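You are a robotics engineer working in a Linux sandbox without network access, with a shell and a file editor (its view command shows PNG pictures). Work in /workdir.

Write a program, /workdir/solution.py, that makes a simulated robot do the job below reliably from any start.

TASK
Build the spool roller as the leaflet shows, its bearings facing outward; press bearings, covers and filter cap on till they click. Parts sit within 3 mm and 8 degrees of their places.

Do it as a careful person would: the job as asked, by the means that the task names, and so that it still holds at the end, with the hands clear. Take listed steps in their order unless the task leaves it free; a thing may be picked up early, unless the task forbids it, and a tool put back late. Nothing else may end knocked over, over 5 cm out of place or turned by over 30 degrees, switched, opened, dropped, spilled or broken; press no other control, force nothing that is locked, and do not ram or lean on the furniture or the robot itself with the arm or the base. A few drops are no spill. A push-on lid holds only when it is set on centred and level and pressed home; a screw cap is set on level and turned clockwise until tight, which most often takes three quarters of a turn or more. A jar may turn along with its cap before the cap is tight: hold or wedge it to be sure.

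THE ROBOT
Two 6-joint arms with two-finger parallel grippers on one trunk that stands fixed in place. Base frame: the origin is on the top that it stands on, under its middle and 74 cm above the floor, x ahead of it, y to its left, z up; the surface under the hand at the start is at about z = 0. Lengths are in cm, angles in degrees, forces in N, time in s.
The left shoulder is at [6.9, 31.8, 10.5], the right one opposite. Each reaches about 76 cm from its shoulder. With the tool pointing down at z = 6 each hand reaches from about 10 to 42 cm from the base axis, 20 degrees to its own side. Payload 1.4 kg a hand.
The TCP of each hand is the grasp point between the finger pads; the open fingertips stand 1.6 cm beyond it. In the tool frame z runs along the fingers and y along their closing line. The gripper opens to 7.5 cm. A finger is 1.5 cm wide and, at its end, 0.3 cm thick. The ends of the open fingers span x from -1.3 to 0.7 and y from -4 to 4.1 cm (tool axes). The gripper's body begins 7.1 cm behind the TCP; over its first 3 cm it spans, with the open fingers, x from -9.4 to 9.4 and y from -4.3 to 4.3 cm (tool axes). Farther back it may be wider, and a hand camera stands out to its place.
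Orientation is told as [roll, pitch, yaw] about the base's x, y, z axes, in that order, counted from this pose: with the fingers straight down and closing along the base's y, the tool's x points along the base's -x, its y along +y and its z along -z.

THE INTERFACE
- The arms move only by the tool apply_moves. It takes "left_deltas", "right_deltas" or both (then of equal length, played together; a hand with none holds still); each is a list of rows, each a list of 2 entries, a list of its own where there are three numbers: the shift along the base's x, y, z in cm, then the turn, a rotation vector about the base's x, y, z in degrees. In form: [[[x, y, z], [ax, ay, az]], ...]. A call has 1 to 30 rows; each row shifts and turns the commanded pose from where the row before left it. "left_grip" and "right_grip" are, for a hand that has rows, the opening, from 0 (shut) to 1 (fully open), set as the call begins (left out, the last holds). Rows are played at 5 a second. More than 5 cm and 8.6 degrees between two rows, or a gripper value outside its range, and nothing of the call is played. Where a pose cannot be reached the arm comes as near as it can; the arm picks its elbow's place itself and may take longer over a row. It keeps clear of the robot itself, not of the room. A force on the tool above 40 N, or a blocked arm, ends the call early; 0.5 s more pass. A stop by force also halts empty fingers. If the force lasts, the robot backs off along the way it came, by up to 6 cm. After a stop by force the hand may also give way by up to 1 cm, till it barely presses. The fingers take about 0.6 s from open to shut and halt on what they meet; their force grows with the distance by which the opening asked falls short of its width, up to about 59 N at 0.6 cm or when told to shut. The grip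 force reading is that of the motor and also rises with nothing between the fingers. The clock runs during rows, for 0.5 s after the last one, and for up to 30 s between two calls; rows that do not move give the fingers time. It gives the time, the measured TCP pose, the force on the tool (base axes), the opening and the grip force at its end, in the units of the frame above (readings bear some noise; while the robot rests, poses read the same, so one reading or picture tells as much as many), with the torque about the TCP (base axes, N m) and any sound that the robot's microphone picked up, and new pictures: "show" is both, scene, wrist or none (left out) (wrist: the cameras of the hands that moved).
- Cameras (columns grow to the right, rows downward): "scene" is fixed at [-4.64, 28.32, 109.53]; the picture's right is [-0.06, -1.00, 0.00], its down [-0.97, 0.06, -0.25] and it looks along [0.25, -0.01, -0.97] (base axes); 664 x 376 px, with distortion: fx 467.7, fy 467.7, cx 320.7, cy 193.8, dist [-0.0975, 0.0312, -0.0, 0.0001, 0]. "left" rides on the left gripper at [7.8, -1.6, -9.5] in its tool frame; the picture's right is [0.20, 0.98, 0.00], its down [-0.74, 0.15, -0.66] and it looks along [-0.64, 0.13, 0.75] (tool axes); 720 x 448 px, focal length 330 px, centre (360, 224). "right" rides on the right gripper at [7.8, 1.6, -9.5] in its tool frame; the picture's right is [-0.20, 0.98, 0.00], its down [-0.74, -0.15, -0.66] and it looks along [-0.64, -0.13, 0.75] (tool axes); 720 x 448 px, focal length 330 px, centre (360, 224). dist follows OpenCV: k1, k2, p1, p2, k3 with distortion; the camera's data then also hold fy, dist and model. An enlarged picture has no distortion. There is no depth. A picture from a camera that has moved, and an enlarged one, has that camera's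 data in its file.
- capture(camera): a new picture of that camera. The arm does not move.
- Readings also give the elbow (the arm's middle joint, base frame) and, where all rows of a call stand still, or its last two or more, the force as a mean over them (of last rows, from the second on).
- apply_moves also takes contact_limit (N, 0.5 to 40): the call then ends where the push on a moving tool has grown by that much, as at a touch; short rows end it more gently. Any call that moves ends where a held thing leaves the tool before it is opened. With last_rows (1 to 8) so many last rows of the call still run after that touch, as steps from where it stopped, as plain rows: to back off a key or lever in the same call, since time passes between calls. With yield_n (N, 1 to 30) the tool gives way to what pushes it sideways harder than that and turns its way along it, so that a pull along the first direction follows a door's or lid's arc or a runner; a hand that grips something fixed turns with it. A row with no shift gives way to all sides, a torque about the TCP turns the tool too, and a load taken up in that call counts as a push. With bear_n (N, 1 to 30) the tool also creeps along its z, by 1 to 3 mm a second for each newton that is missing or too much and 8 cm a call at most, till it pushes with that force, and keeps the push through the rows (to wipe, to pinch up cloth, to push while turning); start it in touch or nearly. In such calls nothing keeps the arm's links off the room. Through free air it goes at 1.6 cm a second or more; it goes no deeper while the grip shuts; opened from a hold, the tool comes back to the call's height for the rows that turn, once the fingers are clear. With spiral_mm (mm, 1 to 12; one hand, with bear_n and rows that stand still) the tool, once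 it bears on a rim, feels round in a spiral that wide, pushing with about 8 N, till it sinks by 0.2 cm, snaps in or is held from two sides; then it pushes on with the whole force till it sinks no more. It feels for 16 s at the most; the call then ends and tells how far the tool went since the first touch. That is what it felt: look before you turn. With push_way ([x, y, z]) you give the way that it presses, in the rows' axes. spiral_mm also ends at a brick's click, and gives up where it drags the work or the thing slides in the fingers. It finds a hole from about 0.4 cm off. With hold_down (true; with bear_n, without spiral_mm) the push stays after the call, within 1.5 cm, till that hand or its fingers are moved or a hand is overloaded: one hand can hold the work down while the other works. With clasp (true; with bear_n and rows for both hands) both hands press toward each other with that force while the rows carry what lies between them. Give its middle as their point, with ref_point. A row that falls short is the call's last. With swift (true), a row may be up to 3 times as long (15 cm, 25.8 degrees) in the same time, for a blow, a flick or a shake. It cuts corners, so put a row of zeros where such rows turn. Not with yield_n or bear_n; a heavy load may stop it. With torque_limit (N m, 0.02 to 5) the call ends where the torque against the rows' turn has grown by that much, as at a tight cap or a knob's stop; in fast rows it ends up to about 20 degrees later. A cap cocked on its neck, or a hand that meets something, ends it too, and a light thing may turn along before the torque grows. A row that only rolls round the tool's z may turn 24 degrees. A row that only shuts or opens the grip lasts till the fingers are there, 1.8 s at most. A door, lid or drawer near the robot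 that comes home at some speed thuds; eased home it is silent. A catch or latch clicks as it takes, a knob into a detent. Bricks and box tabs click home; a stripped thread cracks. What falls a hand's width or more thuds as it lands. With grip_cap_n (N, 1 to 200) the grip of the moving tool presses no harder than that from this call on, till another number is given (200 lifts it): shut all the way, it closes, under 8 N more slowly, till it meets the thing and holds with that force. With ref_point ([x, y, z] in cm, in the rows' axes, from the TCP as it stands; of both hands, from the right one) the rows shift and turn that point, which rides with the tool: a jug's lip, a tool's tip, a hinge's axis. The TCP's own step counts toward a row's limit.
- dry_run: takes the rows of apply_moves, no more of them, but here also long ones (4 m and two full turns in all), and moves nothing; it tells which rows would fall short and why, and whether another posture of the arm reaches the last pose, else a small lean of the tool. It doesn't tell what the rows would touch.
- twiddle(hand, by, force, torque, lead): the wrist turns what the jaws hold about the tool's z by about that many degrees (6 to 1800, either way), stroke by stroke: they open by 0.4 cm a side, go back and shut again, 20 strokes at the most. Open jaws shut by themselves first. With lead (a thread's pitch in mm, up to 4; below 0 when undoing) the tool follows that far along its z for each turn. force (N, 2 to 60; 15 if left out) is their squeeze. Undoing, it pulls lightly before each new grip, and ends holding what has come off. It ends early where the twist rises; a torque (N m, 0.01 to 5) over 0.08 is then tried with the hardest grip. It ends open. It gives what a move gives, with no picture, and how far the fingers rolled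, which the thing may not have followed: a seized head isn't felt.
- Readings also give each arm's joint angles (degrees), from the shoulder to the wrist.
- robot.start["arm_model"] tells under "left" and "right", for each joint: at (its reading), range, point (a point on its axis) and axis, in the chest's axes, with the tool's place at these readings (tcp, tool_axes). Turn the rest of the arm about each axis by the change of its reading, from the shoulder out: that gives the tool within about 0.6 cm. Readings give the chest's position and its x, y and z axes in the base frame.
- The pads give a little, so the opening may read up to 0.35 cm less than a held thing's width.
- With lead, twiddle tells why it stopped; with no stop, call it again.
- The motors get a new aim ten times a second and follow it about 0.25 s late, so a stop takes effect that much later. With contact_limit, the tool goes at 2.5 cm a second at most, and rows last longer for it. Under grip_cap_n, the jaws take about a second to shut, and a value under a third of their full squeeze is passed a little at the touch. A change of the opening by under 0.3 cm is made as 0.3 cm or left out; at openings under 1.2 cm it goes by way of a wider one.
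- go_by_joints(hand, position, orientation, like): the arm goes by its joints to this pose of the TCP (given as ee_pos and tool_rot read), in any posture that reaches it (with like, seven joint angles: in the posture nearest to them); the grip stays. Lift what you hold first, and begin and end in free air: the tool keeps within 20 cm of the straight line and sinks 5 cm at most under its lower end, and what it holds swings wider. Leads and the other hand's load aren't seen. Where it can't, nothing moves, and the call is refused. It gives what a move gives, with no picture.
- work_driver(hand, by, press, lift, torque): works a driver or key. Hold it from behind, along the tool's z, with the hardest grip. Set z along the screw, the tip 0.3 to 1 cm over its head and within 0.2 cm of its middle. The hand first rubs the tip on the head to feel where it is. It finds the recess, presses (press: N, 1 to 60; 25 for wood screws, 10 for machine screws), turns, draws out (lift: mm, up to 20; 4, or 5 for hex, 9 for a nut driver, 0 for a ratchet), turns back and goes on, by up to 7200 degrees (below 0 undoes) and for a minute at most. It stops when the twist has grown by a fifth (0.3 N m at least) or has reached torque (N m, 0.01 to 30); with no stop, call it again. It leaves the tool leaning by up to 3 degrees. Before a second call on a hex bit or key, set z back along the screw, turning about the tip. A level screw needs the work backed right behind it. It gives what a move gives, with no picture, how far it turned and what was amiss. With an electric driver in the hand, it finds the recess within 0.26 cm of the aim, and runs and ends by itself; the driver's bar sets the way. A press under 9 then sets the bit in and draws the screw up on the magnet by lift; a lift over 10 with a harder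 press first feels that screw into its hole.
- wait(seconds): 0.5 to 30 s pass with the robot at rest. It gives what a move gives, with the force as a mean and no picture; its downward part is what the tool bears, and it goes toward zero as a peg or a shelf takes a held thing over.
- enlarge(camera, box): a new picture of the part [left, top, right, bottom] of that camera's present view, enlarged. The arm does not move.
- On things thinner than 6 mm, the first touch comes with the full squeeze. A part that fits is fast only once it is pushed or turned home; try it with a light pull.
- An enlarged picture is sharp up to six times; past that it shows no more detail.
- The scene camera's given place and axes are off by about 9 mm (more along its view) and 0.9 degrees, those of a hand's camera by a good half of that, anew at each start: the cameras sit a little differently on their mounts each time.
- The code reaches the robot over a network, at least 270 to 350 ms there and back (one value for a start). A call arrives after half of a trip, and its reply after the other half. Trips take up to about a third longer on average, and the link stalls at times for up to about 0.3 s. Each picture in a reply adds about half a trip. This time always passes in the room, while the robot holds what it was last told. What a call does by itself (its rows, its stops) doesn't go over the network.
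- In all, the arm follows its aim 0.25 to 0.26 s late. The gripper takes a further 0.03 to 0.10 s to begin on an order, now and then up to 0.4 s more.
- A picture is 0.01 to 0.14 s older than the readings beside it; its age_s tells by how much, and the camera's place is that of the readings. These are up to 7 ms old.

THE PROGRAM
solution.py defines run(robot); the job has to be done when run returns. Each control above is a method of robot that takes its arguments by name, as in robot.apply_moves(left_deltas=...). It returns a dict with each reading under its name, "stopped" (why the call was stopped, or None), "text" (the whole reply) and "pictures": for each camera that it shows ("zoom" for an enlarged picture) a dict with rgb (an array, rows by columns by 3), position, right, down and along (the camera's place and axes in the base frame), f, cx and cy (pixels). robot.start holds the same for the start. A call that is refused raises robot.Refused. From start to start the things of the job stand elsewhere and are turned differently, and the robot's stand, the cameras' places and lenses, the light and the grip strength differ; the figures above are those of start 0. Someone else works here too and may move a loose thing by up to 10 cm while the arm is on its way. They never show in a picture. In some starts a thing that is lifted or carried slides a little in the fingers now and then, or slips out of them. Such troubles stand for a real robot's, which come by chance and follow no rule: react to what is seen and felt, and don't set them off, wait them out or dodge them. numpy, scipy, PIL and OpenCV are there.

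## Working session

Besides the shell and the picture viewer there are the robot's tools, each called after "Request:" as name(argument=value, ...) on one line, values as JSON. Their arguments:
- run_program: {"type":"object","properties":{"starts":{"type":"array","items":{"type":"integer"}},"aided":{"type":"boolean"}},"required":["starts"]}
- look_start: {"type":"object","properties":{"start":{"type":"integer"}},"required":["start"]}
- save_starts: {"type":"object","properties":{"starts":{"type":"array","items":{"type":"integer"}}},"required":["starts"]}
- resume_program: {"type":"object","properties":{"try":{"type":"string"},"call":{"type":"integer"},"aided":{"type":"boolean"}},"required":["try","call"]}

Start 0 reads:
clock: 0.0
left_ee_pos: [18.86, 62.83, 11.63]
left_tool_rot: [0.9, 0.3, 0.2]
left_contact_force: [0.2, -0.1, -0.3]
left_wrist_torque: [0.01, 0.02, 0.02]
left_grip_width: 7.5
left_grasp_force: 0.0
left_joint angles: [-62.0, 21.3, 0.0, 81.2, 76.9, 90.6, -61.8]
left_elbow: [11.41, 40.2, 35.11]
right_ee_pos: [39.65, -29.68, 12.21]
right_tool_rot: [0.4, 1.5, 0.7]
right_contact_force: [0.2, 0.1, -1.0]
right_wrist_torque: [0.02, 0.01, -0.04]
right_grip_width: 7.5
right_grasp_force: 0.1
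right_joint angles: [0.4, 25.9, 0.0, 73.6, 82.0, 89.6, -0.3]
right_elbow: [19.51, -29.91, 34.29]
chest position: [0.01, 0.01, 10.5]
chest axes: [[1.0, 0.0, 0.0], [0.0, 1.0, 0.0], [0.0, 0.0, 1.0]]
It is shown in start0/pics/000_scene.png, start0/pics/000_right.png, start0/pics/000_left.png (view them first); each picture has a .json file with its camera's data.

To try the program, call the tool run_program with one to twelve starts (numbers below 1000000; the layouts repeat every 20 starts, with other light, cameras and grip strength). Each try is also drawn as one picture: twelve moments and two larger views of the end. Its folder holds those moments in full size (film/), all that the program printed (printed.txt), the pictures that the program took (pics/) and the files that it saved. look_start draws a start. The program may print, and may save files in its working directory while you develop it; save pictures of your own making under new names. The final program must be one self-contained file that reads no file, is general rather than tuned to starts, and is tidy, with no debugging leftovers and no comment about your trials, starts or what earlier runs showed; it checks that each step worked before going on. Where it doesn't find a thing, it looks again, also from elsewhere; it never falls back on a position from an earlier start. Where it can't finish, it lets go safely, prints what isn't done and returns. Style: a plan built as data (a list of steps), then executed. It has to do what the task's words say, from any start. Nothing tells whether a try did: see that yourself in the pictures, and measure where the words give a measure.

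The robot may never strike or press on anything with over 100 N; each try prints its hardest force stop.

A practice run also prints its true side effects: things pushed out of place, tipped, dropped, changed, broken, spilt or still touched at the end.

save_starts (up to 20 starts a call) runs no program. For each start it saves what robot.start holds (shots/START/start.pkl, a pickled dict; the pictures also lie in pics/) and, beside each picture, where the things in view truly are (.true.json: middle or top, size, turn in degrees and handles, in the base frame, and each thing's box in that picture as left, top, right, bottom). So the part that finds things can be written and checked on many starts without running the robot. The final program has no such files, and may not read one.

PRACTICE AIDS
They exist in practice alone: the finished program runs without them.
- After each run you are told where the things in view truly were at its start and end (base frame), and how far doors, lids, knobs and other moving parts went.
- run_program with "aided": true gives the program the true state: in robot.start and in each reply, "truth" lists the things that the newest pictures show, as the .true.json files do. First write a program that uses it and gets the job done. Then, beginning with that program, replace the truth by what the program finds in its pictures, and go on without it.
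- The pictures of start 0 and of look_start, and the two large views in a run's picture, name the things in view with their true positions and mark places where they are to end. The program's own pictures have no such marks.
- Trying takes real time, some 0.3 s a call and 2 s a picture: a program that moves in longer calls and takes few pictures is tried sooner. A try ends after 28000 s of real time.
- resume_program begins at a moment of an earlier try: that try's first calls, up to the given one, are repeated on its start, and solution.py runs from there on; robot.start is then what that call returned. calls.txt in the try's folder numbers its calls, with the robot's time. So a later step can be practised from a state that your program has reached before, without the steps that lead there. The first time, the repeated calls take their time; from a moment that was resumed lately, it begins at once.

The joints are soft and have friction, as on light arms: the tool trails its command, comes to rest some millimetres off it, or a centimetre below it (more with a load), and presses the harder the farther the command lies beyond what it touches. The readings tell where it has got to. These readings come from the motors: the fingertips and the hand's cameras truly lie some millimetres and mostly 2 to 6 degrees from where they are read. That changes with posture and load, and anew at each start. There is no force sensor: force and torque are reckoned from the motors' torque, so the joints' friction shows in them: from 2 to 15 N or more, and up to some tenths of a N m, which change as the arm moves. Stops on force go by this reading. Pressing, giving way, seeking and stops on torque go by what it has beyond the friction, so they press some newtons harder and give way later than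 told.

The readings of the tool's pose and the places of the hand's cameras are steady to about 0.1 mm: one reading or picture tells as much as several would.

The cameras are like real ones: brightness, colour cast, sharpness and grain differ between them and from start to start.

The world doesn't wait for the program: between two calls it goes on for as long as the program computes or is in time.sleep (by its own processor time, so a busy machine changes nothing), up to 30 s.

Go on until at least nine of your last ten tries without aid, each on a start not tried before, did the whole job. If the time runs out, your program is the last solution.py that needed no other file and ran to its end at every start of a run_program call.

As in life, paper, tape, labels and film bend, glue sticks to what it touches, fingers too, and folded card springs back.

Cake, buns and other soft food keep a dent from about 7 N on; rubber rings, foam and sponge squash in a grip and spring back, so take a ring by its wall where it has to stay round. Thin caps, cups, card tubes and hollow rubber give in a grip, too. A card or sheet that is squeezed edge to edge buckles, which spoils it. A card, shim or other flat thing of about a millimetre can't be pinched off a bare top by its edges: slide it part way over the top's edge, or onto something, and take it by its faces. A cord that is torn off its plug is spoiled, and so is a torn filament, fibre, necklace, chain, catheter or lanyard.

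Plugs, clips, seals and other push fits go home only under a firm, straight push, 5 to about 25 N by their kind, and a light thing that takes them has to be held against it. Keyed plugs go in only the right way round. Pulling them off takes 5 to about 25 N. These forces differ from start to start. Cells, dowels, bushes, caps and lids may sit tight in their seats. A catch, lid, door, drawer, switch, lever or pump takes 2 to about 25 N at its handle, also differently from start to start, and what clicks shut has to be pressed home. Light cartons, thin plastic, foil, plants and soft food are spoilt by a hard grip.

```bash
cd /workdir; ls -laR . | head -50; cat start0/pics/*.json; nproc; free -g; python3 --version
```

```text
.:
total 16
drwxr-xr-x  4 agent agent 4096 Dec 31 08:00 .
drwxr-xr-x 22 root  root  4096 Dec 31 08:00 ..
drwxr-xr-x  2 agent agent 4096 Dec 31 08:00 pics
drwxr-xr-x  3 agent agent 4096 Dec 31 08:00 start0

./pics:
total 8
drwxr-xr-x 2 agent agent 4096 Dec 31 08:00 .
drwxr-xr-x 4 agent agent 4096 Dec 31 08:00 ..

./start0:
total 12
drwxr-xr-x 3 agent agent 4096 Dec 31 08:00 .
drwxr-xr-x 4 agent agent 4096 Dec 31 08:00 ..
drwxr-xr-x 2 agent agent 4096 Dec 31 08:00 pics

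./start0/pics:
total 1236
drwxr-xr-x 2 agent agent   4096 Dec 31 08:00 .
drwxr-xr-x 3 agent agent   4096 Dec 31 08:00 ..
-rw-r--r-- 1 agent agent    194 Jan  1  1970 000_left.json
-rw-r--r-- 1 agent agent 448280 Jan  1  1970 000_left.png
-rw-r--r-- 1 agent agent    196 Jan  1  1970 000_right.json
-rw-r--r-- 1 agent agent 385754 Jan  1  1970 000_right.png
-rw-r--r-- 1 agent agent    272 Jan  1  1970 000_scene.json
-rw-r--r-- 1 agent agent 403744 Jan  1  1970 000_scene.png
{"position": [11.0, 61.04, 21.12], "right": [-0.2062, 0.9784, 0.0163], "down": [0.7417, 0.1454, 0.6548], "along": [0.6383, 0.1471, -0.7556], "f": 329.5, "cx": 360.0, "cy": 224.0, "age_s": 0.043}{"position": [32.11, -28.22, 21.93], "right": [0.1899, 0.9818, 0.0013], "down": [0.7584, -0.1476, 0.6348], "along": [0.6234, -0.1196, -0.7726], "f": 329.5, "cx": 360.0, "cy": 224.0, "age_s": 0.05}{"position": [-4.64, 28.32, 109.53], "right": [-0.0578, -0.9983, 0.0], "down": [-0.9667, 0.056, -0.2495], "along": [0.2491, -0.0144, -0.9684], "f": 467.7, "cx": 320.7, "cy": 193.8, "fy": 467.7, "dist": [-0.0975, 0.0312, -0.0, 0.0001, 0], "model": "radial", "age_s": 0.031}2
               total        used        free      shared  buff/cache   available
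Mem:               3           0           3           0           0           3
Swap:              0           0           0
Python 3.13.15
```

View /workdir/start0/pics/000_scene.png

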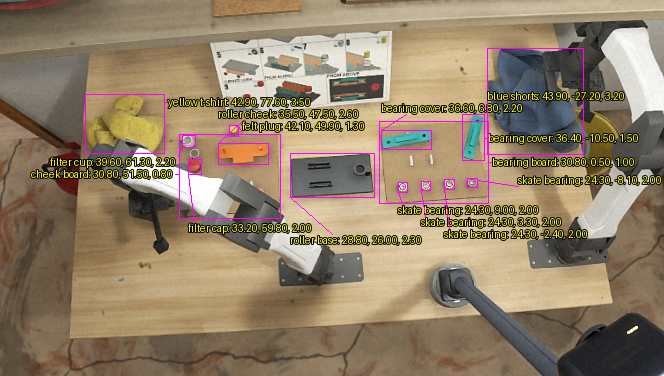

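View /workdir/start0/pics/000_right.png

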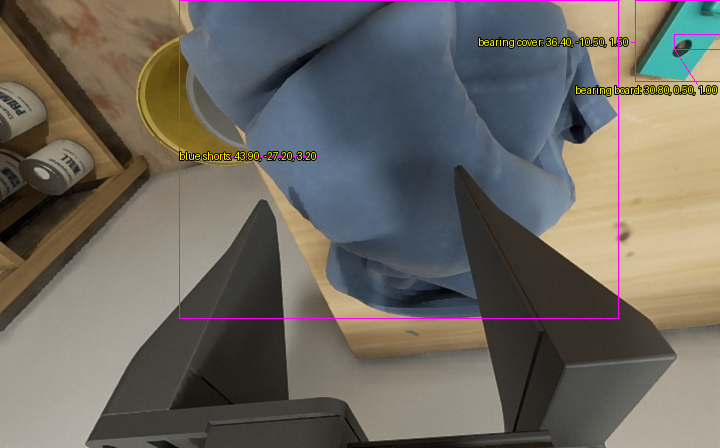

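View /workdir/start0/pics/000_left.png

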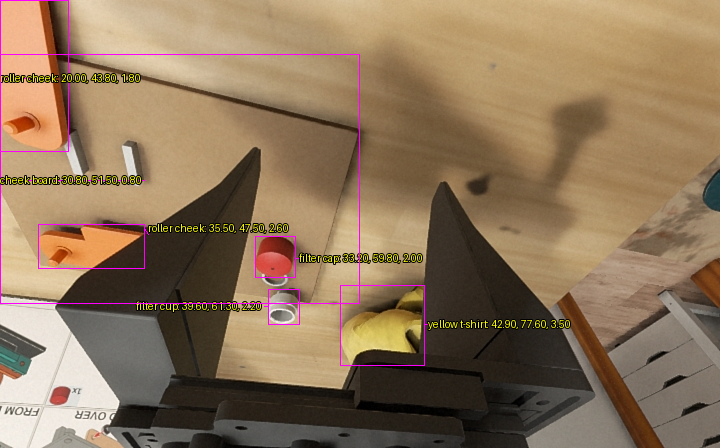

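Request:
save_starts(starts=[0,1,2,3,4,5,6,7,8,9,10,11,12,13,14,15,16,17,18,19])

```text
shots/0: start.pkl, pics/000_scene.true.json, pics/000_right.true.json, pics/000_left.true.json
shots/1: start.pkl, pics/000_scene.true.json, pics/000_right.true.json, pics/000_left.true.json
shots/2: start.pkl, pics/000_scene.true.json, pics/000_right.true.json, pics/000_left.true.json
shots/3: start.pkl, pics/000_scene.true.json, pics/000_right.true.json, pics/000_left.true.json
shots/4: start.pkl, pics/000_scene.true.json, pics/000_right.true.json, pics/000_left.true.json
shots/5: start.pkl, pics/000_scene.true.json, pics/000_right.true.json, pics/000_left.true.json
shots/6: start.pkl, pics/000_scene.true.json, pics/000_right.true.json, pics/000_left.true.json
shots/7: start.pkl, pics/000_scene.true.json, pics/000_right.true.json, pics/000_left.true.json
shots/8: start.pkl, pics/000_scene.true.json, pics/000_right.true.json, pics/000_left.true.json
shots/9: start.pkl, pics/000_scene.true.json, pics/000_right.true.json, pics/000_left.true.json
shots/10: start.pkl, pics/000_scene.true.json, pics/000_right.true.json, pics/000_left.true.json
shots/11: start.pkl, pics/000_scene.true.json, pics/000_right.true.json, pics/000_left.true.json
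shots/12: start.pkl, pics/000_scene.true.json, pics/000_right.true.json, pics/000_left.true.json
shots/13: start.pkl, pics/000_scene.true.json, pics/000_right.true.json, pics/000_left.true.json
shots/14: start.pkl, pics/000_scene.true.json, pics/000_right.true.json, pics/000_left.true.json
shots/15: start.pkl, pics/000_scene.true.json, pics/000_right.true.json, pics/000_left.true.json
shots/16: start.pkl, pics/000_scene.true.json, pics/000_right.true.json, pics/000_left.true.json
shots/17: start.pkl, pics/000_scene.true.json, pics/000_right.true.json, pics/000_left.true.json
shots/18: start.pkl, pics/000_scene.true.json, pics/000_right.true.json, pics/000_left.true.json
shots/19: start.pkl, pics/000_scene.true.json, pics/000_right.true.json, pics/000_left.true.json
```

```bash
cd /workdir; ls -R shots | head -30; cat shots/0/pics/*scene*.true.json
```

```text
shots:
0
1
10
11
12
13
14
15
16
17
18
19
2
3
4
5
6
7
8
9

shots/0:
pics
start.pkl

shots/0/pics:
000_left.json
000_left.png
000_left.true.json
{"time_s": 0.0, "things": [{"name": "roller cheek", "centre": [20.0, 43.8, 1.8], "size": [12.4, 4.9, 2.0], "yaw": -3.0, "tilt": 8, "foot_top_z": [-0.1, 3.8]}, {"name": "roller cheek", "centre": [35.5, 47.5, 2.6], "size": [12.4, 4.9, 2.0], "yaw": -90.0, "tilt": 0, "foot_top_z": [1.6, 3.7], "box": [218, 143, 268, 164]}, {"name": "filter cup", "centre": [39.6, 61.3, 2.2], "size": [2.8, 2.8, 2.7], "yaw": 123.0, "tilt": 0, "foot_top_z": [0.8, 3.5], "box": [182, 135, 195, 147]}, {"name": "felt plug", "centre": [42.1, 49.9, 1.3], "size": [2.0, 2.0, 2.5], "yaw": 112.0, "tilt": 0, "foot_top_z": [0.0, 2.5], "box": [229, 125, 238, 136]}, {"name": "skate bearing", "centre": [24.3, 9.0, 2.0], "size": [2.2, 2.2, 0.7], "yaw": -90.0, "tilt": 0, "foot_top_z": [1.6, 2.3], "box": [398, 182, 407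, 192]}, {"name": "skate bearing", "centre": [24.3, 3.3, 2.0], "size": [2.2, 2.2, 0.7], "yaw": -90.0, "tilt": 0, "foot_top_z": [1.6, 2.3], "box": [421, 181, 430, 190]}, {"name": "bearing cover", "centre": [36.6, 6.8, 2.2], "size": [12.0, 2.8, 1.3], "yaw": 95.0, "tilt": 7, "foot_top_z": [0.8, 3.6], "box": [381, 130, 431, 149]}, {"name": "skate bearing", "centre": [24.3, -2.4, 2.0], "size": [2.2, 2.2, 0.7], "yaw": -90.0, "tilt": 0, "foot_top_z": [1.6, 2.3], "box": [444, 179, 454, 189]}, {"name": "skate bearing", "centre": [24.3, -8.1, 2.0], "size": [2.2, 2.2, 0.7], "yaw": -90.0, "tilt": 0, "foot_top_z": [1.6, 2.3], "box": [467, 178, 477, 187]}, {"name": "bearing cover", "centre": [36.4, -10.5, 1.5], "size": [12.0, 2.8, 1.3], "yaw": -22.0, "tilt": 0, "foot_top_z": [0.8, 2.1], "box": [462, 114, 484, 160]}, {"name": "filter cap", "centre": [33.2, 59.8, 2.0], "size": [3.1, 3.1, 2.4], "yaw": -145.0, "tilt": 0, "foot_top_z": [0.8, 3.2], "box": [188, 159, 201, 174]}, {"name": "blue shorts", "centre": [43.9, -27.2, 3.2], "corners": [[34.5, -21.5, 1.5], [31.9, -37.1, 1.0], [56.4, -36.1, 1.7], [59.1, -20.4, 4.3]], "top_z": 9.5, "own_corners": [[39.9, -32.0, 0.1], [50.9, -30.1, 0.1], [52.6, -32.3, 2.6], [39.6, -36.3, 0.5]], "lies_open": 0.19, "neck": [52.4, -28.0, 4.5], "box": [487, 48, 583, 154]}, {"name": "cheek board", "centre": [30.8, 51.5, 0.8], "size": [25.0, 20.0, 1.6], "yaw": -90.0, "tilt": 0, "foot_top_z": [0.0, 1.6], "box": [179, 134, 280, 218]}, {"name": "yellow t-shirt", "centre": [42.9, 77.6, 3.5], "corners": [[34.3, 72.5, 5.9], [42.7, 67.9, 3.1], [55.2, 79.4, 0.5], [45.9, 89.1, 0.3]], "top_z": 10.3, "own_corners": [[36.9, 75.2, 0.1], [42.0, 79.9, 0.1], [53.5, 76.5, 0.1], [45.4, 73.7, 0.1]], "lies_open": 0.17, "neck": [44.5, 75.5, 7.7], "box": [85, 94, 164, 153]}, {"name":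 "bearing board", "centre": [30.8, 0.5, 1.0], "size": [25.0, 20.0, 2.0], "yaw": -90.0, "tilt": 0, "foot_top_z": [0.0, 2.0], "box": [379, 121, 488, 203]}, {"name": "roller base", "centre": [28.8, 26.0, 2.3], "size": [20.0, 10.0, 4.6], "yaw": -90.0, "tilt": 0, "foot_top_z": [0.0, 4.6], "box": [290, 153, 374, 197]}]}
```

```bash
cd /workdir; python3 -c "
import json,pickle
for s in range(20):
    th={}
    print('---',s)
    seen=set()
    for c in ['scene','left','right']:
        d=json.load(open(f'shots/{s}/pics/000_{c}.true.json'))
        for t in d['things']:
            k=(t['name'],tuple(t.get('centre',t.get('top',[]))))
            if k in seen: continue
            seen.add(k)
            th[k]=t
    for k in sorted(th):
        t=th[k]
        if s<5 : print(t['name'],t.get('centre'),t.get('size'),t.get('yaw'),t.get('tilt'),t.get('foot_top_z'))
d=pickle.load(open('shots/0/start.pkl','rb'))
for k,v in d.items():
    if k!='pictures': print(k,':',v)
print({k:list(v) for k,v in d['pictures'].items()})
"
python3 -c "
from PIL import Image
ims=[Image.open(f'/workdir/shots/{s}/pics/000_scene.png') for s in range(20)]
for j in range(0,20,6):
    W=Image.new('RGB',(664*2,376*3))
    for i,im in enumerate(ims[j:j+6]): W.paste(im,((i%2)*664,(i//2)*376))
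    W.save(f'/tmp/m{j}.png')
"; pip list 2>/dev/null
```

```text
--- 0
bearing board [30.8, 0.5, 1.0] [25.0, 20.0, 2.0] -90.0 0 [0.0, 2.0]
bearing cover [36.4, -10.5, 1.5] [12.0, 2.8, 1.3] -22.0 0 [0.8, 2.1]
bearing cover [36.6, 6.8, 2.2] [12.0, 2.8, 1.3] 95.0 7 [0.8, 3.6]
blue shorts [43.9, -27.2, 3.2] None None None None
cheek board [30.8, 51.5, 0.8] [25.0, 20.0, 1.6] -90.0 0 [0.0, 1.6]
felt plug [42.1, 49.9, 1.3] [2.0, 2.0, 2.5] 112.0 0 [0.0, 2.5]
filter cap [33.2, 59.8, 2.0] [3.1, 3.1, 2.4] -145.0 0 [0.8, 3.2]
filter cup [39.6, 61.3, 2.2] [2.8, 2.8, 2.7] 123.0 0 [0.8, 3.5]
roller base [28.8, 26.0, 2.3] [20.0, 10.0, 4.6] -90.0 0 [0.0, 4.6]
roller cheek [20.0, 43.8, 1.8] [12.4, 4.9, 2.0] -3.0 8 [-0.1, 3.8]
roller cheek [35.5, 47.5, 2.6] [12.4, 4.9, 2.0] -90.0 0 [1.6, 3.7]
skate bearing [24.3, -8.1, 2.0] [2.2, 2.2, 0.7] -90.0 0 [1.6, 2.3]
skate bearing [24.3, -2.4, 2.0] [2.2, 2.2, 0.7] -90.0 0 [1.6, 2.3]
skate bearing [24.3, 3.3, 2.0] [2.2, 2.2, 0.7] -90.0 0 [1.6, 2.3]
skate bearing [24.3, 9.0, 2.0] [2.2, 2.2, 0.7] -90.0 0 [1.6, 2.3]
yellow t-shirt [42.9, 77.6, 3.5] None None None None
--- 1
bearing board [31.0, -9.8, 1.0] [25.0, 20.0, 2.0] -93.0 0 [0.0, 2.0]
bearing cover [37.3, -19.9, 1.5] [12.0, 2.8, 1.3] 174.0 0 [0.8, 2.1]
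bearing cover [39.2, -11.3, 1.9] [12.0, 2.8, 1.3] -17.0 16 [0.5, 3.3]
blue shorts [43.9, -37.2, 3.2] None None None None
cheek board [30.9, 41.6, 0.8] [25.0, 20.0, 1.6] -91.0 0 [0.0, 1.6]
felt plug [43.8, 50.9, 1.0] [2.0, 2.0, 2.5] 89.0 90 [-0.4, 2.3]
filter cap [23.0, 43.2, 2.0] [3.1, 3.1, 2.4] -39.0 0 [0.8, 3.2]
filter cup [32.4, 57.3, 1.4] [2.8, 2.8, 2.7] 2.0 90 [-0.3, 3.0]
roller cheek [25.0, 34.1, 2.4] [12.4, 4.9, 2.0] -154.0 8 [0.7, 4.1]
roller cheek [41.5, 35.0, 1.9] [12.4, 4.9, 2.0] 18.0 12 [-0.3, 4.2]
skate bearing [24.0, -18.0, 2.0] [2.2, 2.2, 0.7] -93.0 0 [1.6, 2.3]
skate bearing [24.4, -12.3, 2.0] [2.2, 2.2, 0.7] -93.0 0 [1.6, 2.3]
skate bearing [24.7, -6.6, 2.0] [2.2, 2.2, 0.7] -93.0 0 [1.6, 2.3]
skate bearing [25.0, -0.9, 2.0] [2.2, 2.2, 0.7] -93.0 0 [1.6, 2.3]
yellow t-shirt [42.9, 67.6, 3.5] None None None None
--- 2
bearing board [30.9, -5.4, 1.0] [25.0, 20.0, 2.0] -91.0 0 [0.0, 2.0]
bearing cover [35.0, 2.0, 2.0] [12.0, 2.8, 1.3] -36.0 7 [0.8, 3.3]
bearing cover [36.0, -14.9, 1.5] [12.0, 2.8, 1.3] 157.0 0 [0.8, 2.1]
blue shorts [43.9, -32.2, 3.2] None None None None
cheek board [30.3, 47.0, 0.8] [25.0, 20.0, 1.6] -93.0 0 [0.0, 1.6]
filter cup [39.1, 58.9, 2.2] [2.8, 2.8, 2.7] 140.0 0 [0.8, 3.5]
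roller base [28.8, 21.0, 2.3] [20.0, 10.0, 4.6] -90.0 0 [0.0, 4.6]
roller cheek [25.4, 43.3, 2.6] [12.4, 4.9, 2.0] -93.0 0 [1.6, 3.7]
roller cheek [40.8, 41.5, 1.7] [12.4, 4.9, 2.0] -95.0 14 [0.0, 3.3]
roller leaflet [56.9, 18.0, 13.3] [42.0, 19.3, 26.5] -96.0 0 [0.0, 26.5]
skate bearing [24.3, -13.9, 2.0] [2.2, 2.2, 0.7] -91.0 0 [1.6, 2.3]
skate bearing [24.4, -8.2, 2.0] [2.2, 2.2, 0.7] -91.0 0 [1.6, 2.3]
skate bearing [24.4, -2.5, 2.0] [2.2, 2.2, 0.7] -91.0 0 [1.6, 2.3]
skate bearing [24.5, 3.2, 2.0] [2.2, 2.2, 0.7] -91.0 0 [1.6, 2.3]
yellow t-shirt [42.9, 72.6, 3.5] None None None None
--- 3
bearing board [30.6, -1.0, 1.0] [25.0, 20.0, 2.0] -91.0 0 [0.0, 2.0]
bearing cover [30.2, -9.4, 1.5] [12.0, 2.8, 1.3] -115.0 0 [0.8, 2.1]
bearing cover [41.9, 4.6, 1.7] [12.0, 2.8, 1.3] 171.0 10 [0.0, 3.3]
blue shorts [43.9, -27.2, 3.2] None None None None
cheek board [30.8, 51.5, 0.8] [25.0, 20.0, 1.6] -90.0 0 [0.0, 1.6]
felt plug [21.6, 46.2, 2.1] [2.0, 2.0, 2.5] 171.0 0 [0.8, 3.3]
filter cap [27.3, 63.5, 2.0] [3.1, 3.1, 2.4] -16.0 0 [0.8, 3.2]
filter cup [36.8, 60.0, 2.2] [2.8, 2.8, 2.7] -90.0 0 [0.8, 3.5]
roller base [28.8, 26.0, 2.3] [20.0, 10.0, 4.6] -90.0 0 [0.0, 4.6]
roller cheek [22.4, 52.6, 1.8] [12.4, 4.9, 2.0] 0.0 0 [0.8, 2.9]
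roller cheek [38.6, 46.0, 2.5] [12.4, 4.9, 2.0] -49.0 15 [-0.1, 5.0]
skate bearing [24.0, -9.5, 2.0] [2.2, 2.2, 0.7] -91.0 0 [1.6, 2.3]
skate bearing [24.1, -3.8, 2.0] [2.2, 2.2, 0.7] -91.0 0 [1.6, 2.3]
skate bearing [24.2, 1.9, 2.0] [2.2, 2.2, 0.7] -91.0 0 [1.6, 2.3]
skate bearing [24.3, 7.6, 2.0] [2.2, 2.2, 0.7] -91.0 0 [1.6, 2.3]
yellow t-shirt [42.9, 77.6, 3.5] None None None None
--- 4
bearing board [30.4, -8.8, 1.0] [25.0, 20.0, 2.0] -90.0 0 [0.0, 2.0]
bearing cover [33.0, -18.8, 1.5] [12.0, 2.8, 1.3] -163.0 0 [0.8, 2.1]
bearing cover [42.1, 2.7, 1.1] [12.0, 2.8, 1.3] -67.0 19 [0.0, 2.1]
blue shorts [43.9, -37.2, 3.2] None None None None
cheek board [30.6, 41.6, 0.8] [25.0, 20.0, 1.6] -90.0 0 [0.0, 1.6]
felt plug [37.3, 48.1, 2.1] [2.0, 2.0, 2.5] 150.0 0 [0.8, 3.3]
filter cap [41.4, 53.3, 1.7] [3.1, 3.1, 2.4] 26.0 20 [-0.1, 3.4]
filter cup [43.7, 33.5, 1.4] [2.8, 2.8, 2.7] 89.0 90 [-0.3, 3.0]
roller base [28.8, 16.0, 2.3] [20.0, 10.0, 4.6] -90.0 0 [0.0, 4.6]
roller cheek [25.9, 37.6, 2.6] [12.4, 4.9, 2.0] -90.0 0 [1.6, 3.7]
roller cheek [35.4, 37.6, 2.6] [12.4, 4.9, 2.0] -90.0 0 [1.6, 3.7]
roller leaflet [57.7, 22.8, 13.3] [42.0, 19.3, 26.5] -89.0 0 [0.0, 26.5]
skate bearing [23.9, -17.4, 2.0] [2.2, 2.2, 0.7] -90.0 0 [1.6, 2.3]
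skate bearing [23.9, -11.7, 2.0] [2.2, 2.2, 0.7] -90.0 0 [1.6, 2.3]
yellow t-shirt [42.9, 67.6, 3.5] None None None None
--- 5
--- 6
--- 7
--- 8
--- 9
--- 10
--- 11
--- 12
--- 13
--- 14
--- 15
--- 16
--- 17
--- 18
--- 19
stopped : None
text : clock: 0.0
left_ee_pos: [18.86, 62.83, 11.63]
left_tool_rot: [0.9, 0.3, 0.2]
left_contact_force: [0.2, -0.1, -0.3]
left_wrist_torque: [0.01, 0.02, 0.02]
left_grip_width: 7.5
left_grasp_force: 0.0
left_joint angles: [-62.0, 21.3, 0.0, 81.2, 76.9, 90.6, -61.8]
left_elbow: [11.41, 40.2, 35.11]
right_ee_pos: [39.65, -29.68, 12.21]
right_tool_rot: [0.4, 1.5, 0.7]
right_contact_force: [0.2, 0.1, -1.0]
right_wrist_torque: [0.02, 0.01, -0.04]
right_grip_width: 7.5
right_grasp_force: 0.1
right_joint angles: [0.4, 25.9, 0.0, 73.6, 82.0, 89.6, -0.3]
right_elbow: [19.51, -29.91, 34.29]
chest position: [0.01, 0.01, 10.5]
chest axes: [[1.0, 0.0, 0.0], [0.0, 1.0, 0.0], [0.0, 0.0, 1.0]]
clock : 0.0
left_ee_pos : [18.86, 62.83, 11.63]
left_tool_rot : [0.9, 0.3, 0.2]
left_contact_force : [0.2, -0.1, -0.3]
left_wrist_torque : [0.01, 0.02, 0.02]
left_grip_width : 7.5
left_grasp_force : 0.0
left_joint angles : [-62.0, 21.3, 0.0, 81.2, 76.9, 90.6, -61.8]
left_elbow : [11.41, 40.2, 35.11]
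right_ee_pos : [39.65, -29.68, 12.21]
right_tool_rot : [0.4, 1.5, 0.7]
right_contact_force : [0.2, 0.1, -1.0]
right_wrist_torque : [0.02, 0.01, -0.04]
right_grip_width : 7.5
right_grasp_force : 0.1
right_joint angles : [0.4, 25.9, 0.0, 73.6, 82.0, 89.6, -0.3]
right_elbow : [19.51, -29.91, 34.29]
chest position : [0.01, 0.01, 10.5]
chest axes : [[1.0, 0.0, 0.0], [0.0, 1.0, 0.0], [0.0, 0.0, 1.0]]
arm_model : {'left': {'at': [-62.0, 21.33, 0.01, 81.17, 76.86, 90.64, -61.82], 'range': [[-148.0, 173.0], [-88.0, 118.0], [0.0, 0.0], [2.0, 175.0], [-88.0, 88.0], [2.0, 178.0], [-118.0, 118.0]], 'point': [[6.0, 30.0, -4.09], [6.94, 31.76, 0.0], [6.94, 31.76, 0.0], [11.45, 40.24, 24.6], [23.29, 62.51, 25.15], [25.18, 66.07, 17.8], [23.31, 62.64, 14.22]], 'axis': [[0.0, 0.0, -1.0], [-0.8829, 0.4695, 0.0], [0.0, 0.0, 0.0], [-0.8829, 0.4695, 0.0], [-0.8829, 0.4695, 0.0], [0.4695, 0.8829, 0.0112], [0.0046, -0.0151, 0.9999]], 'slides': [False, False, False, False, False, False, False], 'tcp': [18.85, 62.82, 1.14], 'tool_axes': [[-1.0, -0.0032, 0.0045], [-0.0031, 0.9999, 0.0151], [-0.0046, 0.0151, -0.9999]]}, 'right': {'at': [0.4, 25.9, 0.0, 73.61, 82.02, 89.61, -0.32], 'range': [[-148.0, 173.0], [-88.0, 118.0], [0.0, 0.0], [2.0, 175.0], [-88.0, 88.0], [2.0, 178.0], [-118.0, 118.0]], 'point': [[6.0, -30.0, -4.09], [8.0, -29.98, 0.0], [8.0, -29.98, 0.0], [19.53, -29.9, 23.75], [44.69, -29.72, 25.62], [48.44, -29.7, 18.12], [44.39, -29.71, 14.7]], 'axis': [[0.0, 0.0, 1.0], [-0.0071, 1.0, 0.0], [0.0, 0.0, 0.0], [-0.0071, 1.0, 0.0], [-0.0071, 1.0, 0.0], [-0.9996, -0.007, 0.0266], [-0.0267, 0.0067, -0.9996]], 'slides': [False, False, False, False, False, False, False], 'tcp': [39.65, -29.67, 1.72], 'tool_axes': [[-0.9996, -0.0127, 0.0266], [-0.0125, 0.9999, 0.007], [-0.0267, 0.0067, -0.9996]]}}
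{'scene': ['position', 'right', 'down', 'along', 'f', 'cx', 'cy', 'fy', 'dist', 'model', 'age_s', 'rgb'], 'right': ['position', 'right', 'down', 'along', 'f', 'cx', 'cy', 'age_s', 'rgb'], 'left': ['position', 'right', 'down', 'along', 'f', 'cx', 'cy', 'age_s', 'rgb']}
```

View /tmp/m0.png

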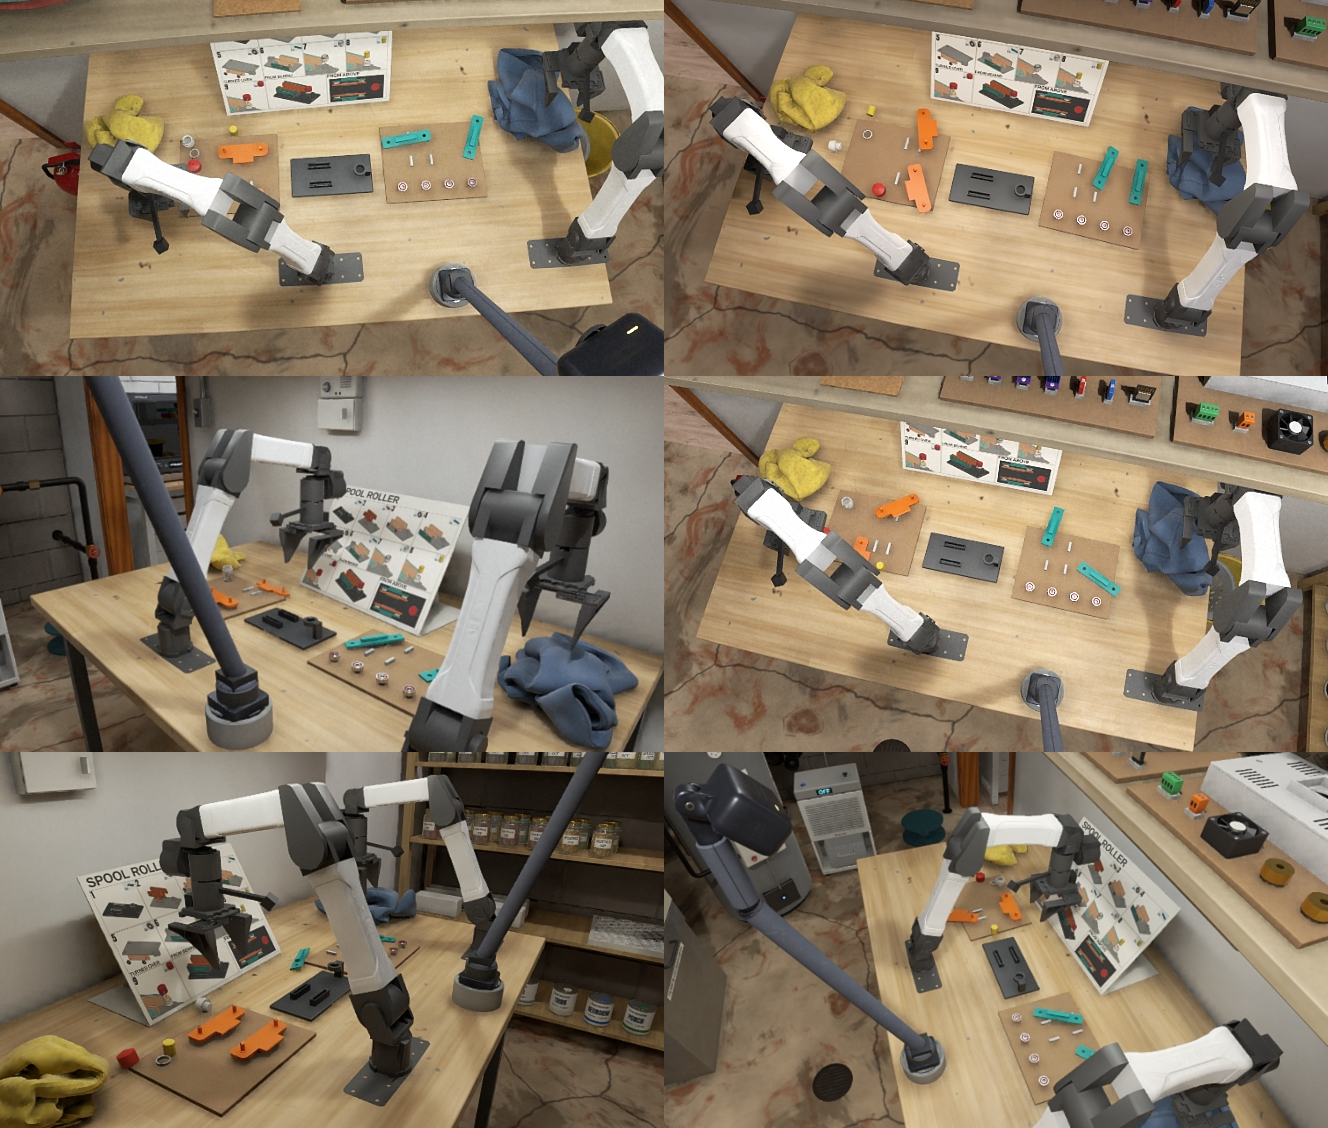

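View /tmp/m6.png

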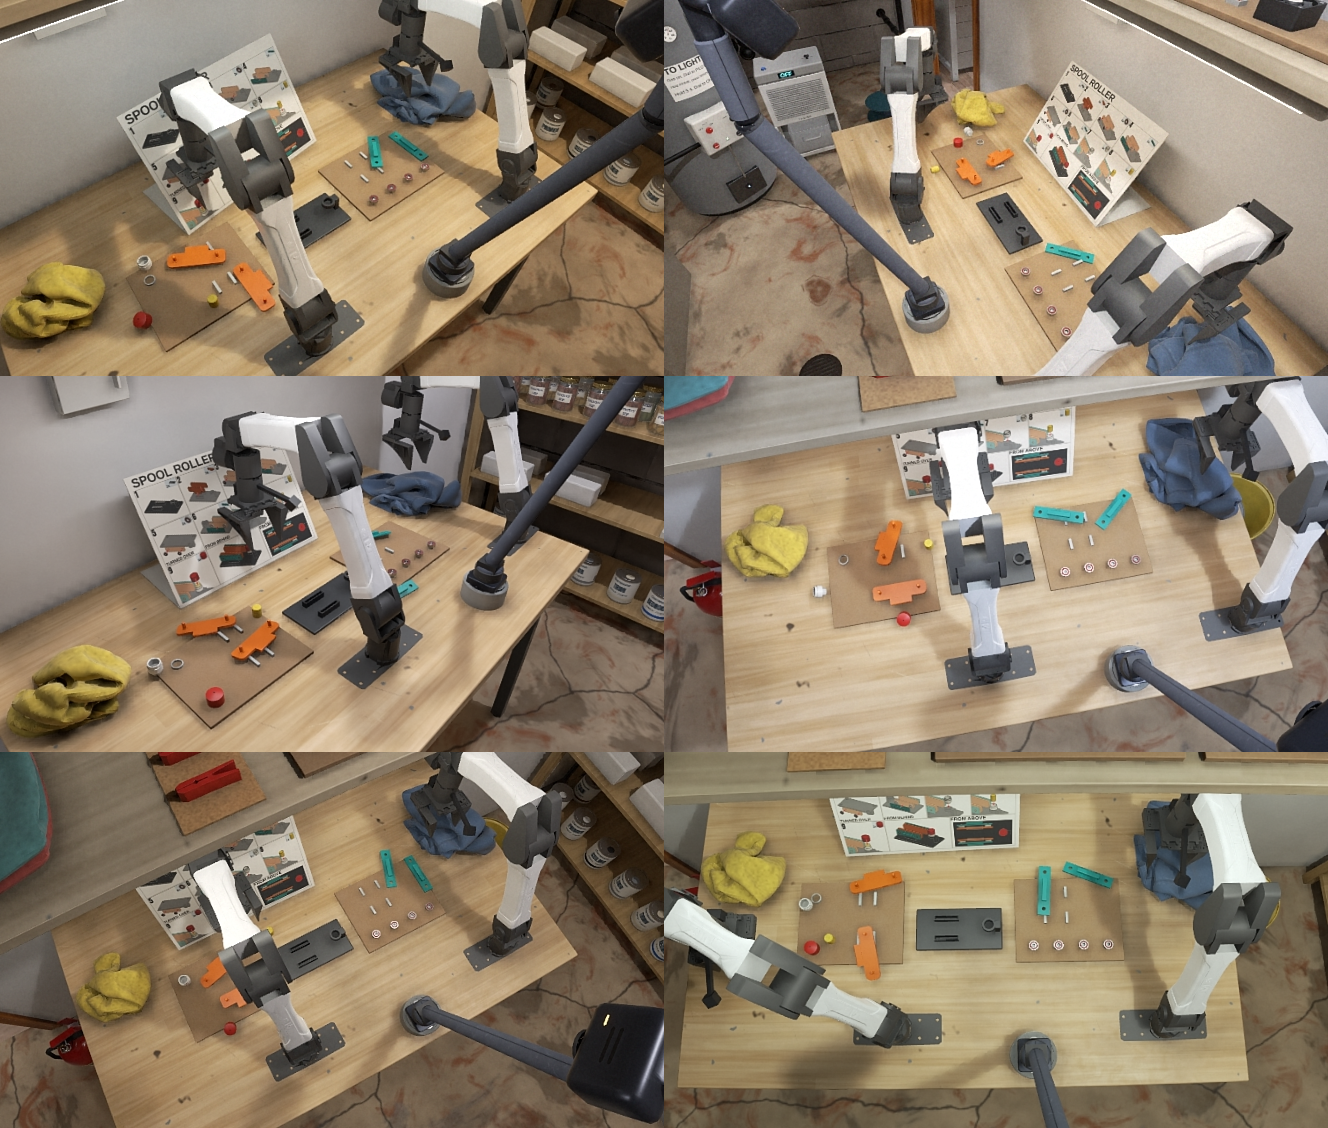

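View /tmp/m12.png

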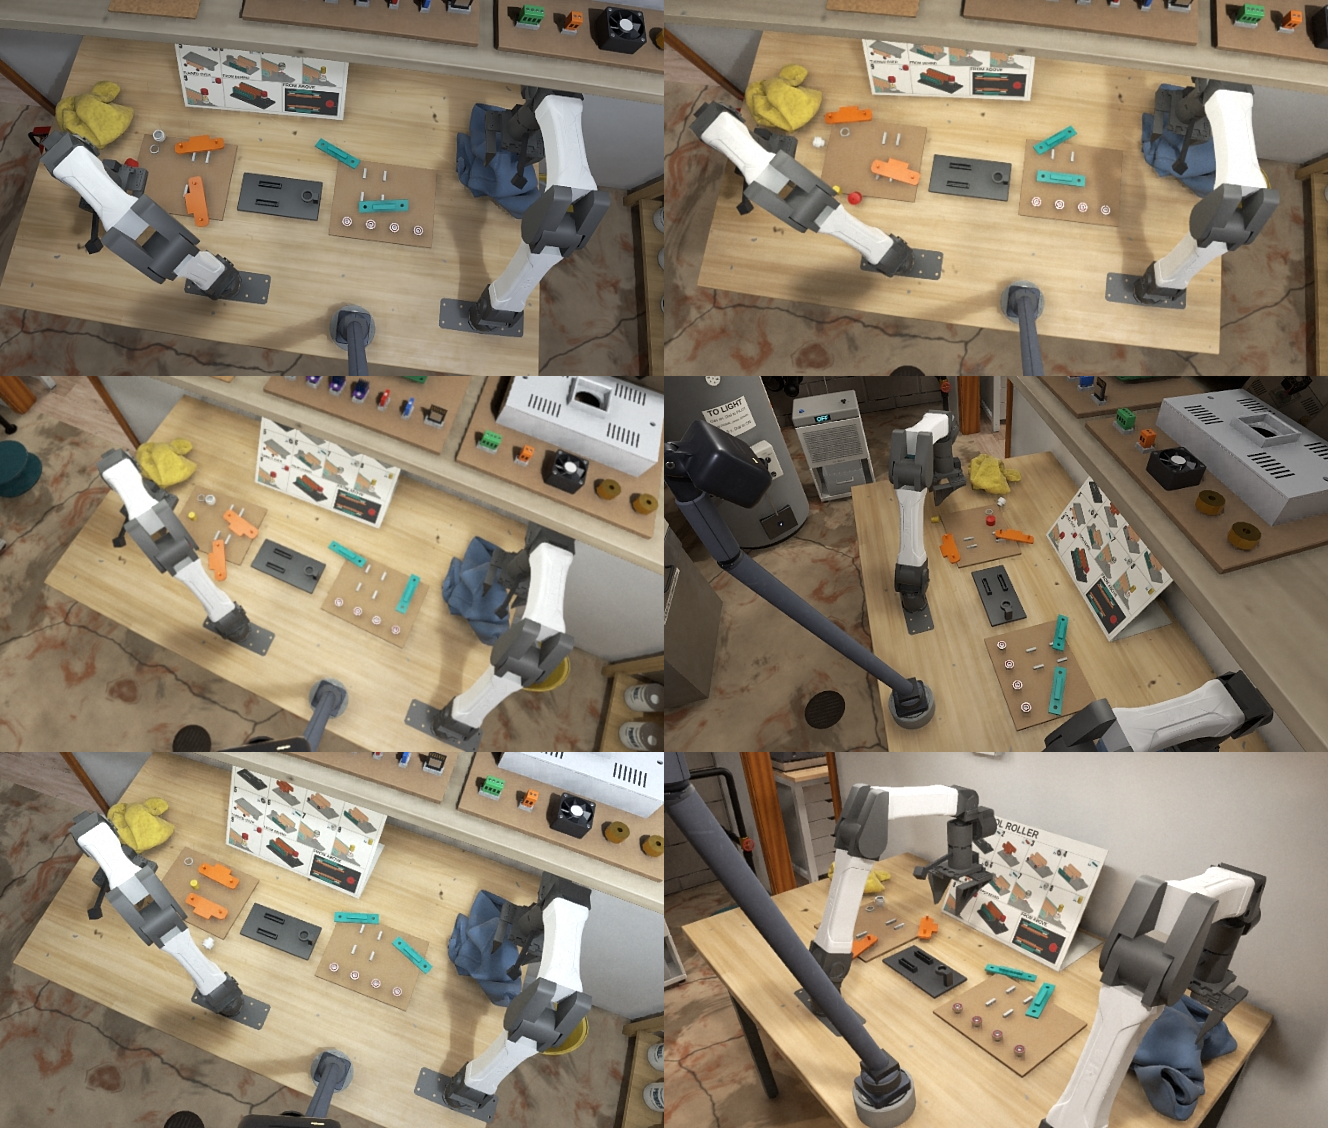

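Request:
look_start(start=4)

```text
clock: 0.0
left_ee_pos: [39.68, 29.61, 11.68]
left_tool_rot: [-0.3, 0.8, -0.1]
left_contact_force: [-0.2, 0.3, -0.6]
left_wrist_torque: [0.01, -0.02, -0.01]
left_grip_width: 7.51
left_grasp_force: 0.0
left_joint angles: [0.4, 25.2, 0.0, 75.8, 79.9, 89.7, 0.4]
left_elbow: [19.22, 29.9, 34.42]
right_ee_pos: [39.66, -29.65, 12.18]
right_tool_rot: [0.2, 1.5, 0.0]
right_contact_force: [0.2, 1.2, 1.2]
right_wrist_torque: [-0.03, 0.03, 0.02]
right_grip_width: 7.51
right_grasp_force: 0.0
right_joint angles: [0.4, 25.9, 0.0, 73.6, 81.9, 89.7, 0.4]
right_elbow: [19.49, -29.9, 34.21]
chest position: [-0.01, 0.0, 10.5]
chest axes: [[1.0, 0.0, 0.0], [0.0, 1.0, 0.0], [0.0, 0.0, 1.0]]
pictures: runs/002_start4/pics/000_scene.png, runs/002_start4/pics/000_right.png, runs/002_start4/pics/000_left.png
```

```bash
mkdir -p /workdir/dev; cd /workdir; cat > dev/base.py <<'EOF'
import numpy as np, pickle, time
from scipy.spatial.transform import Rotation as Rot
R0=np.diag([-1.,1,-1])
def rpy(r,p,y): return Rot.from_euler('xyz',[r,p,y],degrees=True).as_matrix()@R0
class Arm:
    def __init__(s,robot,h):
        s.r=robot;s.h=h;s.last=robot.start
        s.p,s.R=s.read()
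    def read(s):
        return np.array(s.last[s.h+'_ee_pos'],float),rpy(*s.last[s.h+'_tool_rot'])
    def go(s,p=None,R=None,grip=None,step=3,astep=8,hold=0,**kw):
        p=s.p if p is None else np.array(p,float);R=s.R if R is None else R
        d=p-s.p;w=Rot.from_matrix(R@s.R.T).as_rotvec(degrees=True)
        n=int(max(1,np.ceil(np.linalg.norm(d)/step),np.ceil(np.linalg.norm(w)/astep)))
        rows=[[list(d/n),list(w/n)]]*n+[[[0,0,0],[0,0,0]]]*hold
        while rows:
            a={s.h+'_deltas':rows[:30]};rows=rows[30:]
            if grip is not None:a[s.h+'_grip']=grip
            s.last=s.r.apply_moves(**a,**kw)
            if s.last['stopped']:
                print('STOP',s.last['stopped']);break
        s.p,s.R=p,R
        return s.last
EOF
cat dev/base.py > solution.py; cat >> solution.py <<'EOF'
def run(robot):
    L=Arm(robot,'left')
    print(robot.start['truth'])
    print(L.go([39,29,20])['text'])
    r=L.go([36,22,22],rpy(0,-22,-11),show='wrist')
    print(r['text']); print(r.keys()); print(r['truth'])
    for b in [(60,0,400,224),(320,0,660,224),(60,200,400,424),(320,200,660,424)]:
        r=robot.enlarge(camera='left',box=list(b))
    print(r['text']); print({k:v for k,v in r['pictures']['zoom'].items() if k!='rgb'},r['pictures']['zoom']['rgb'].shape)
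    r=L.go([30,16,14],rpy(0,0,0),show='wrist');print(r['text'])
    r=L.go([26,16,14],rpy(0,20,0),show='wrist');print(r['text'])
    r=L.go([32,38,14],rpy(0,0,0),show='wrist');print(r['text'])
    r=L.go([42,48,10],rpy(0,0,0),show='wrist');print(r['text'])
    r=L.go([44,34,10],rpy(0,0,0),show='wrist');print(r['text'])
    r=L.go([32,-8,14],rpy(0,0,-60),show='wrist');print(r['text'])
    r=L.go([33,-18,10],rpy(0,0,-60),show='wrist');print(r['text'])
EOF
```

```text
(no output)
```

Request:
run_program(starts=[4], aided=true)

```text
start 4: the program ran to its end; ended at 20 s after 13 calls; force stops 0; side effects: none; picture: runs/003_start4/film.png
truly, at the start (base frame, cm): roller cheek middle [25.9, 37.6, 2.6], turned -90.0 degrees; roller cheek middle [35.4, 37.6, 2.6], turned -90.0 degrees; filter cup middle [43.7, 33.5, 1.4], turned 89.0 degrees; felt plug middle [37.3, 48.1, 2.1], turned 150.0 degrees; bearing cover middle [33.0, -18.8, 1.5], turned -163.0 degrees; skate bearing middle [23.9, -11.7, 2.0], turned -90.0 degrees; skate bearing middle [23.9, -17.4, 2.0], turned -90.0 degrees; bearing cover middle [42.1, 2.7, 1.1], turned -67.0 degrees; filter cap middle [41.4, 53.3, 1.7], turned 26.0 degrees; blue shorts middle [43.9, -37.2, 3.2], its own corners (two of the hem, then the upper outer ends) [[39.9, -42.0, 0.1], [50.9, -40.1, 0.1], [52.6, -42.3, 2.6], [39.6, -46.3, 0.5]], the middle of its top edge [52.4, -38.0, 4.5], 19% lying open; cheek board middle [30.6, 41.6, 0.8], turned -90.0 degrees; roller leaflet middle [57.7, 22.8, 13.3], turned -89.0 degrees; roller base middle [28.8, 16.0, 2.3], turned -90.0 degrees; bearing board middle [30.4, -8.8, 1.0], turned -90.0 degrees; yellow t-shirt middle [42.9, 67.6, 3.5], its own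 corners (two of the hem, then the upper outer ends) [[36.9, 65.2, 0.1], [42.0, 69.9, 0.1], [53.5, 66.5, 0.1], [45.4, 63.7, 0.1]], the middle of its top edge [44.5, 65.5, 7.7], 17% lying open
truly, at the end (base frame, cm): roller cheek middle [25.9, 37.6, 2.6], turned -90.0 degrees; roller cheek middle [35.4, 37.6, 2.6], turned -90.0 degrees; filter cup middle [43.7, 33.5, 1.4], turned 89.0 degrees; felt plug middle [37.3, 48.1, 2.1], turned 150.0 degrees; skate bearing middle [23.9, -6.0, 2.0], turned -90.0 degrees; bearing cover middle [33.0, -18.8, 1.5], turned -163.0 degrees; skate bearing middle [23.9, -11.7, 2.0], turned -90.0 degrees; skate bearing middle [23.9, -17.4, 2.0], turned -90.0 degrees; bearing cover middle [42.1, 2.7, 1.1], turned -67.0 degrees; filter cap middle [41.4, 53.3, 1.7], turned 26.0 degrees; bearing board middle [30.4, -8.8, 1.0], turned -90.0 degrees; blue shorts middle [43.9, -37.2, 3.2], its own corners (two of the hem, then the upper outer ends) [[39.9, -42.0, 0.1], [50.9, -40.1, 0.1], [52.6, -42.3, 2.6], [39.6, -46.3, 0.5]], the middle of its top edge [52.4, -38.0, 4.5], 19% lying open; roller base middle [28.8, 16.0, 2.3], turned -90.0 degrees; roller leaflet middle [57.9, 22.7, 13.3], turned -89.0 degrees
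truly, parts that move: alarm battery cover turns from 0 (shut) to 120 (open) degrees: 0 at the start, 0 to 0 on the way, 0 at the end
6, 4.97]
left_tool_rot: [0.2, 0.1, 0.1]
left_contact_force: [-1.5, -0.3, -0.7]
left_wrist_torque: [-0.03, 0.03, -0.04]
left_grip_width: 7.51
left_grasp_force: 0.2
left_joint angles: [-6.6, 36.8, 0.0, 73.1, 70.2, 90.2, -6.5]
left_elbow: [23.7, 32.0, 31.72]
right_ee_pos: [39.67, -29.68, 12.18]
right_tool_rot: [0.2, 1.5, -0.1]
right_contact_force: [0.0, 0.1, 0.4]
right_wrist_torque: [0.03, 0.02, -0.03]
right_grip_width: 7.51
right_grasp_force: 0.1
right_joint angles: [0.4, 25.9, 0.0, 73.6, 81.9, 89.7, 0.4]
right_elbow: [19.49, -29.9, 34.21]
left joints allow a turn about the tool's z of: [110.0, -130.0]
chest position: [-0.01, 0.0, 10.5]
chest axes: [[1.0, 0.0, 0.0], [0.0, 1.0, 0.0], [0.0, 0.0, 1.0]]
clock: 18.1
left_ee_pos: [33.57, -2.78, 8.75]
left_tool_rot: [-0.2, -0.9, -53.1]
left_contact_force: [-2.7, 1.9, -1.5]
left_wrist_torque: [-0.01, -0.02, 0.02]
left_grip_width: 7.51
left_grasp_force: 0.0
left_joint angles: [50.2, 49.9, 0.0, 41.7, 87.6, 89.8, -3.0]
left_elbow: [20.19, 12.99, 27.52]
left hand out of reach, approached as far as the arm can: row 14 (row 14: joint 4 at its end (1 is at the shoulder); short by 2.1 cm and 3.0 degrees)
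right_ee_pos: [39.66, -29.64, 12.18]
right_tool_rot: [0.2, 1.5, 0.0]
right_contact_force: [0.3, 0.6, 0.4]
right_wrist_torque: [0.0, 0.0, 0.01]
right_grip_width: 7.51
right_grasp_force: 0.1
right_joint angles: [0.4, 25.9, 0.0, 73.6, 81.9, 89.7, 0.4]
right_elbow: [19.49, -29.9, 34.21]
left joints allow a turn about the tool's z of: [120.0, -120.0]
chest position: [-0.01, 0.0, 10.5]
chest axes: [[1.0, 0.0, 0.0], [0.0, 1.0, 0.0], [0.0, 0.0, 1.0]]
clock: 19.2
left_ee_pos: [33.67, -3.47, 8.25]
left_tool_rot: [-0.2, -1.2, -53.1]
left_contact_force: [-3.9, 3.8, -1.1]
left_wrist_torque: [-0.01, 0.0, -0.04]
left_grip_width: 7.51
left_grasp_force: 0.0
left_joint angles: [50.6, 51.6, 0.0, 39.6, 87.6, 89.8, -2.6]
left_elbow: [20.39, 12.51, 26.91]
left hand out of reach, approached as far as the arm can: row 1 (row 1: joint 4 at its end (1 is at the shoulder); short by 1.9 cm and 0.0 degrees)
right_ee_pos: [39.67, -29.65, 12.18]
right_tool_rot: [0.2, 1.5, 0.0]
right_contact_force: [-0.1, -0.7, -0.1]
right_wrist_torque: [0.02, 0.01, -0.02]
right_grip_width: 7.51
right_grasp_force: 0.0
right_joint angles: [0.4, 25.9, 0.0, 73.6, 81.9, 89.7, 0.4]
right_elbow: [19.49, -29.9, 34.21]
left joints allow a turn about the tool's z of: [120.0, -120.0]
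chest position: [-0.01, 0.0, 10.5]
chest axes: [[1.0, 0.0, 0.0], [0.0, 1.0, 0.0], [0.0, 0.0, 1.0]]
```

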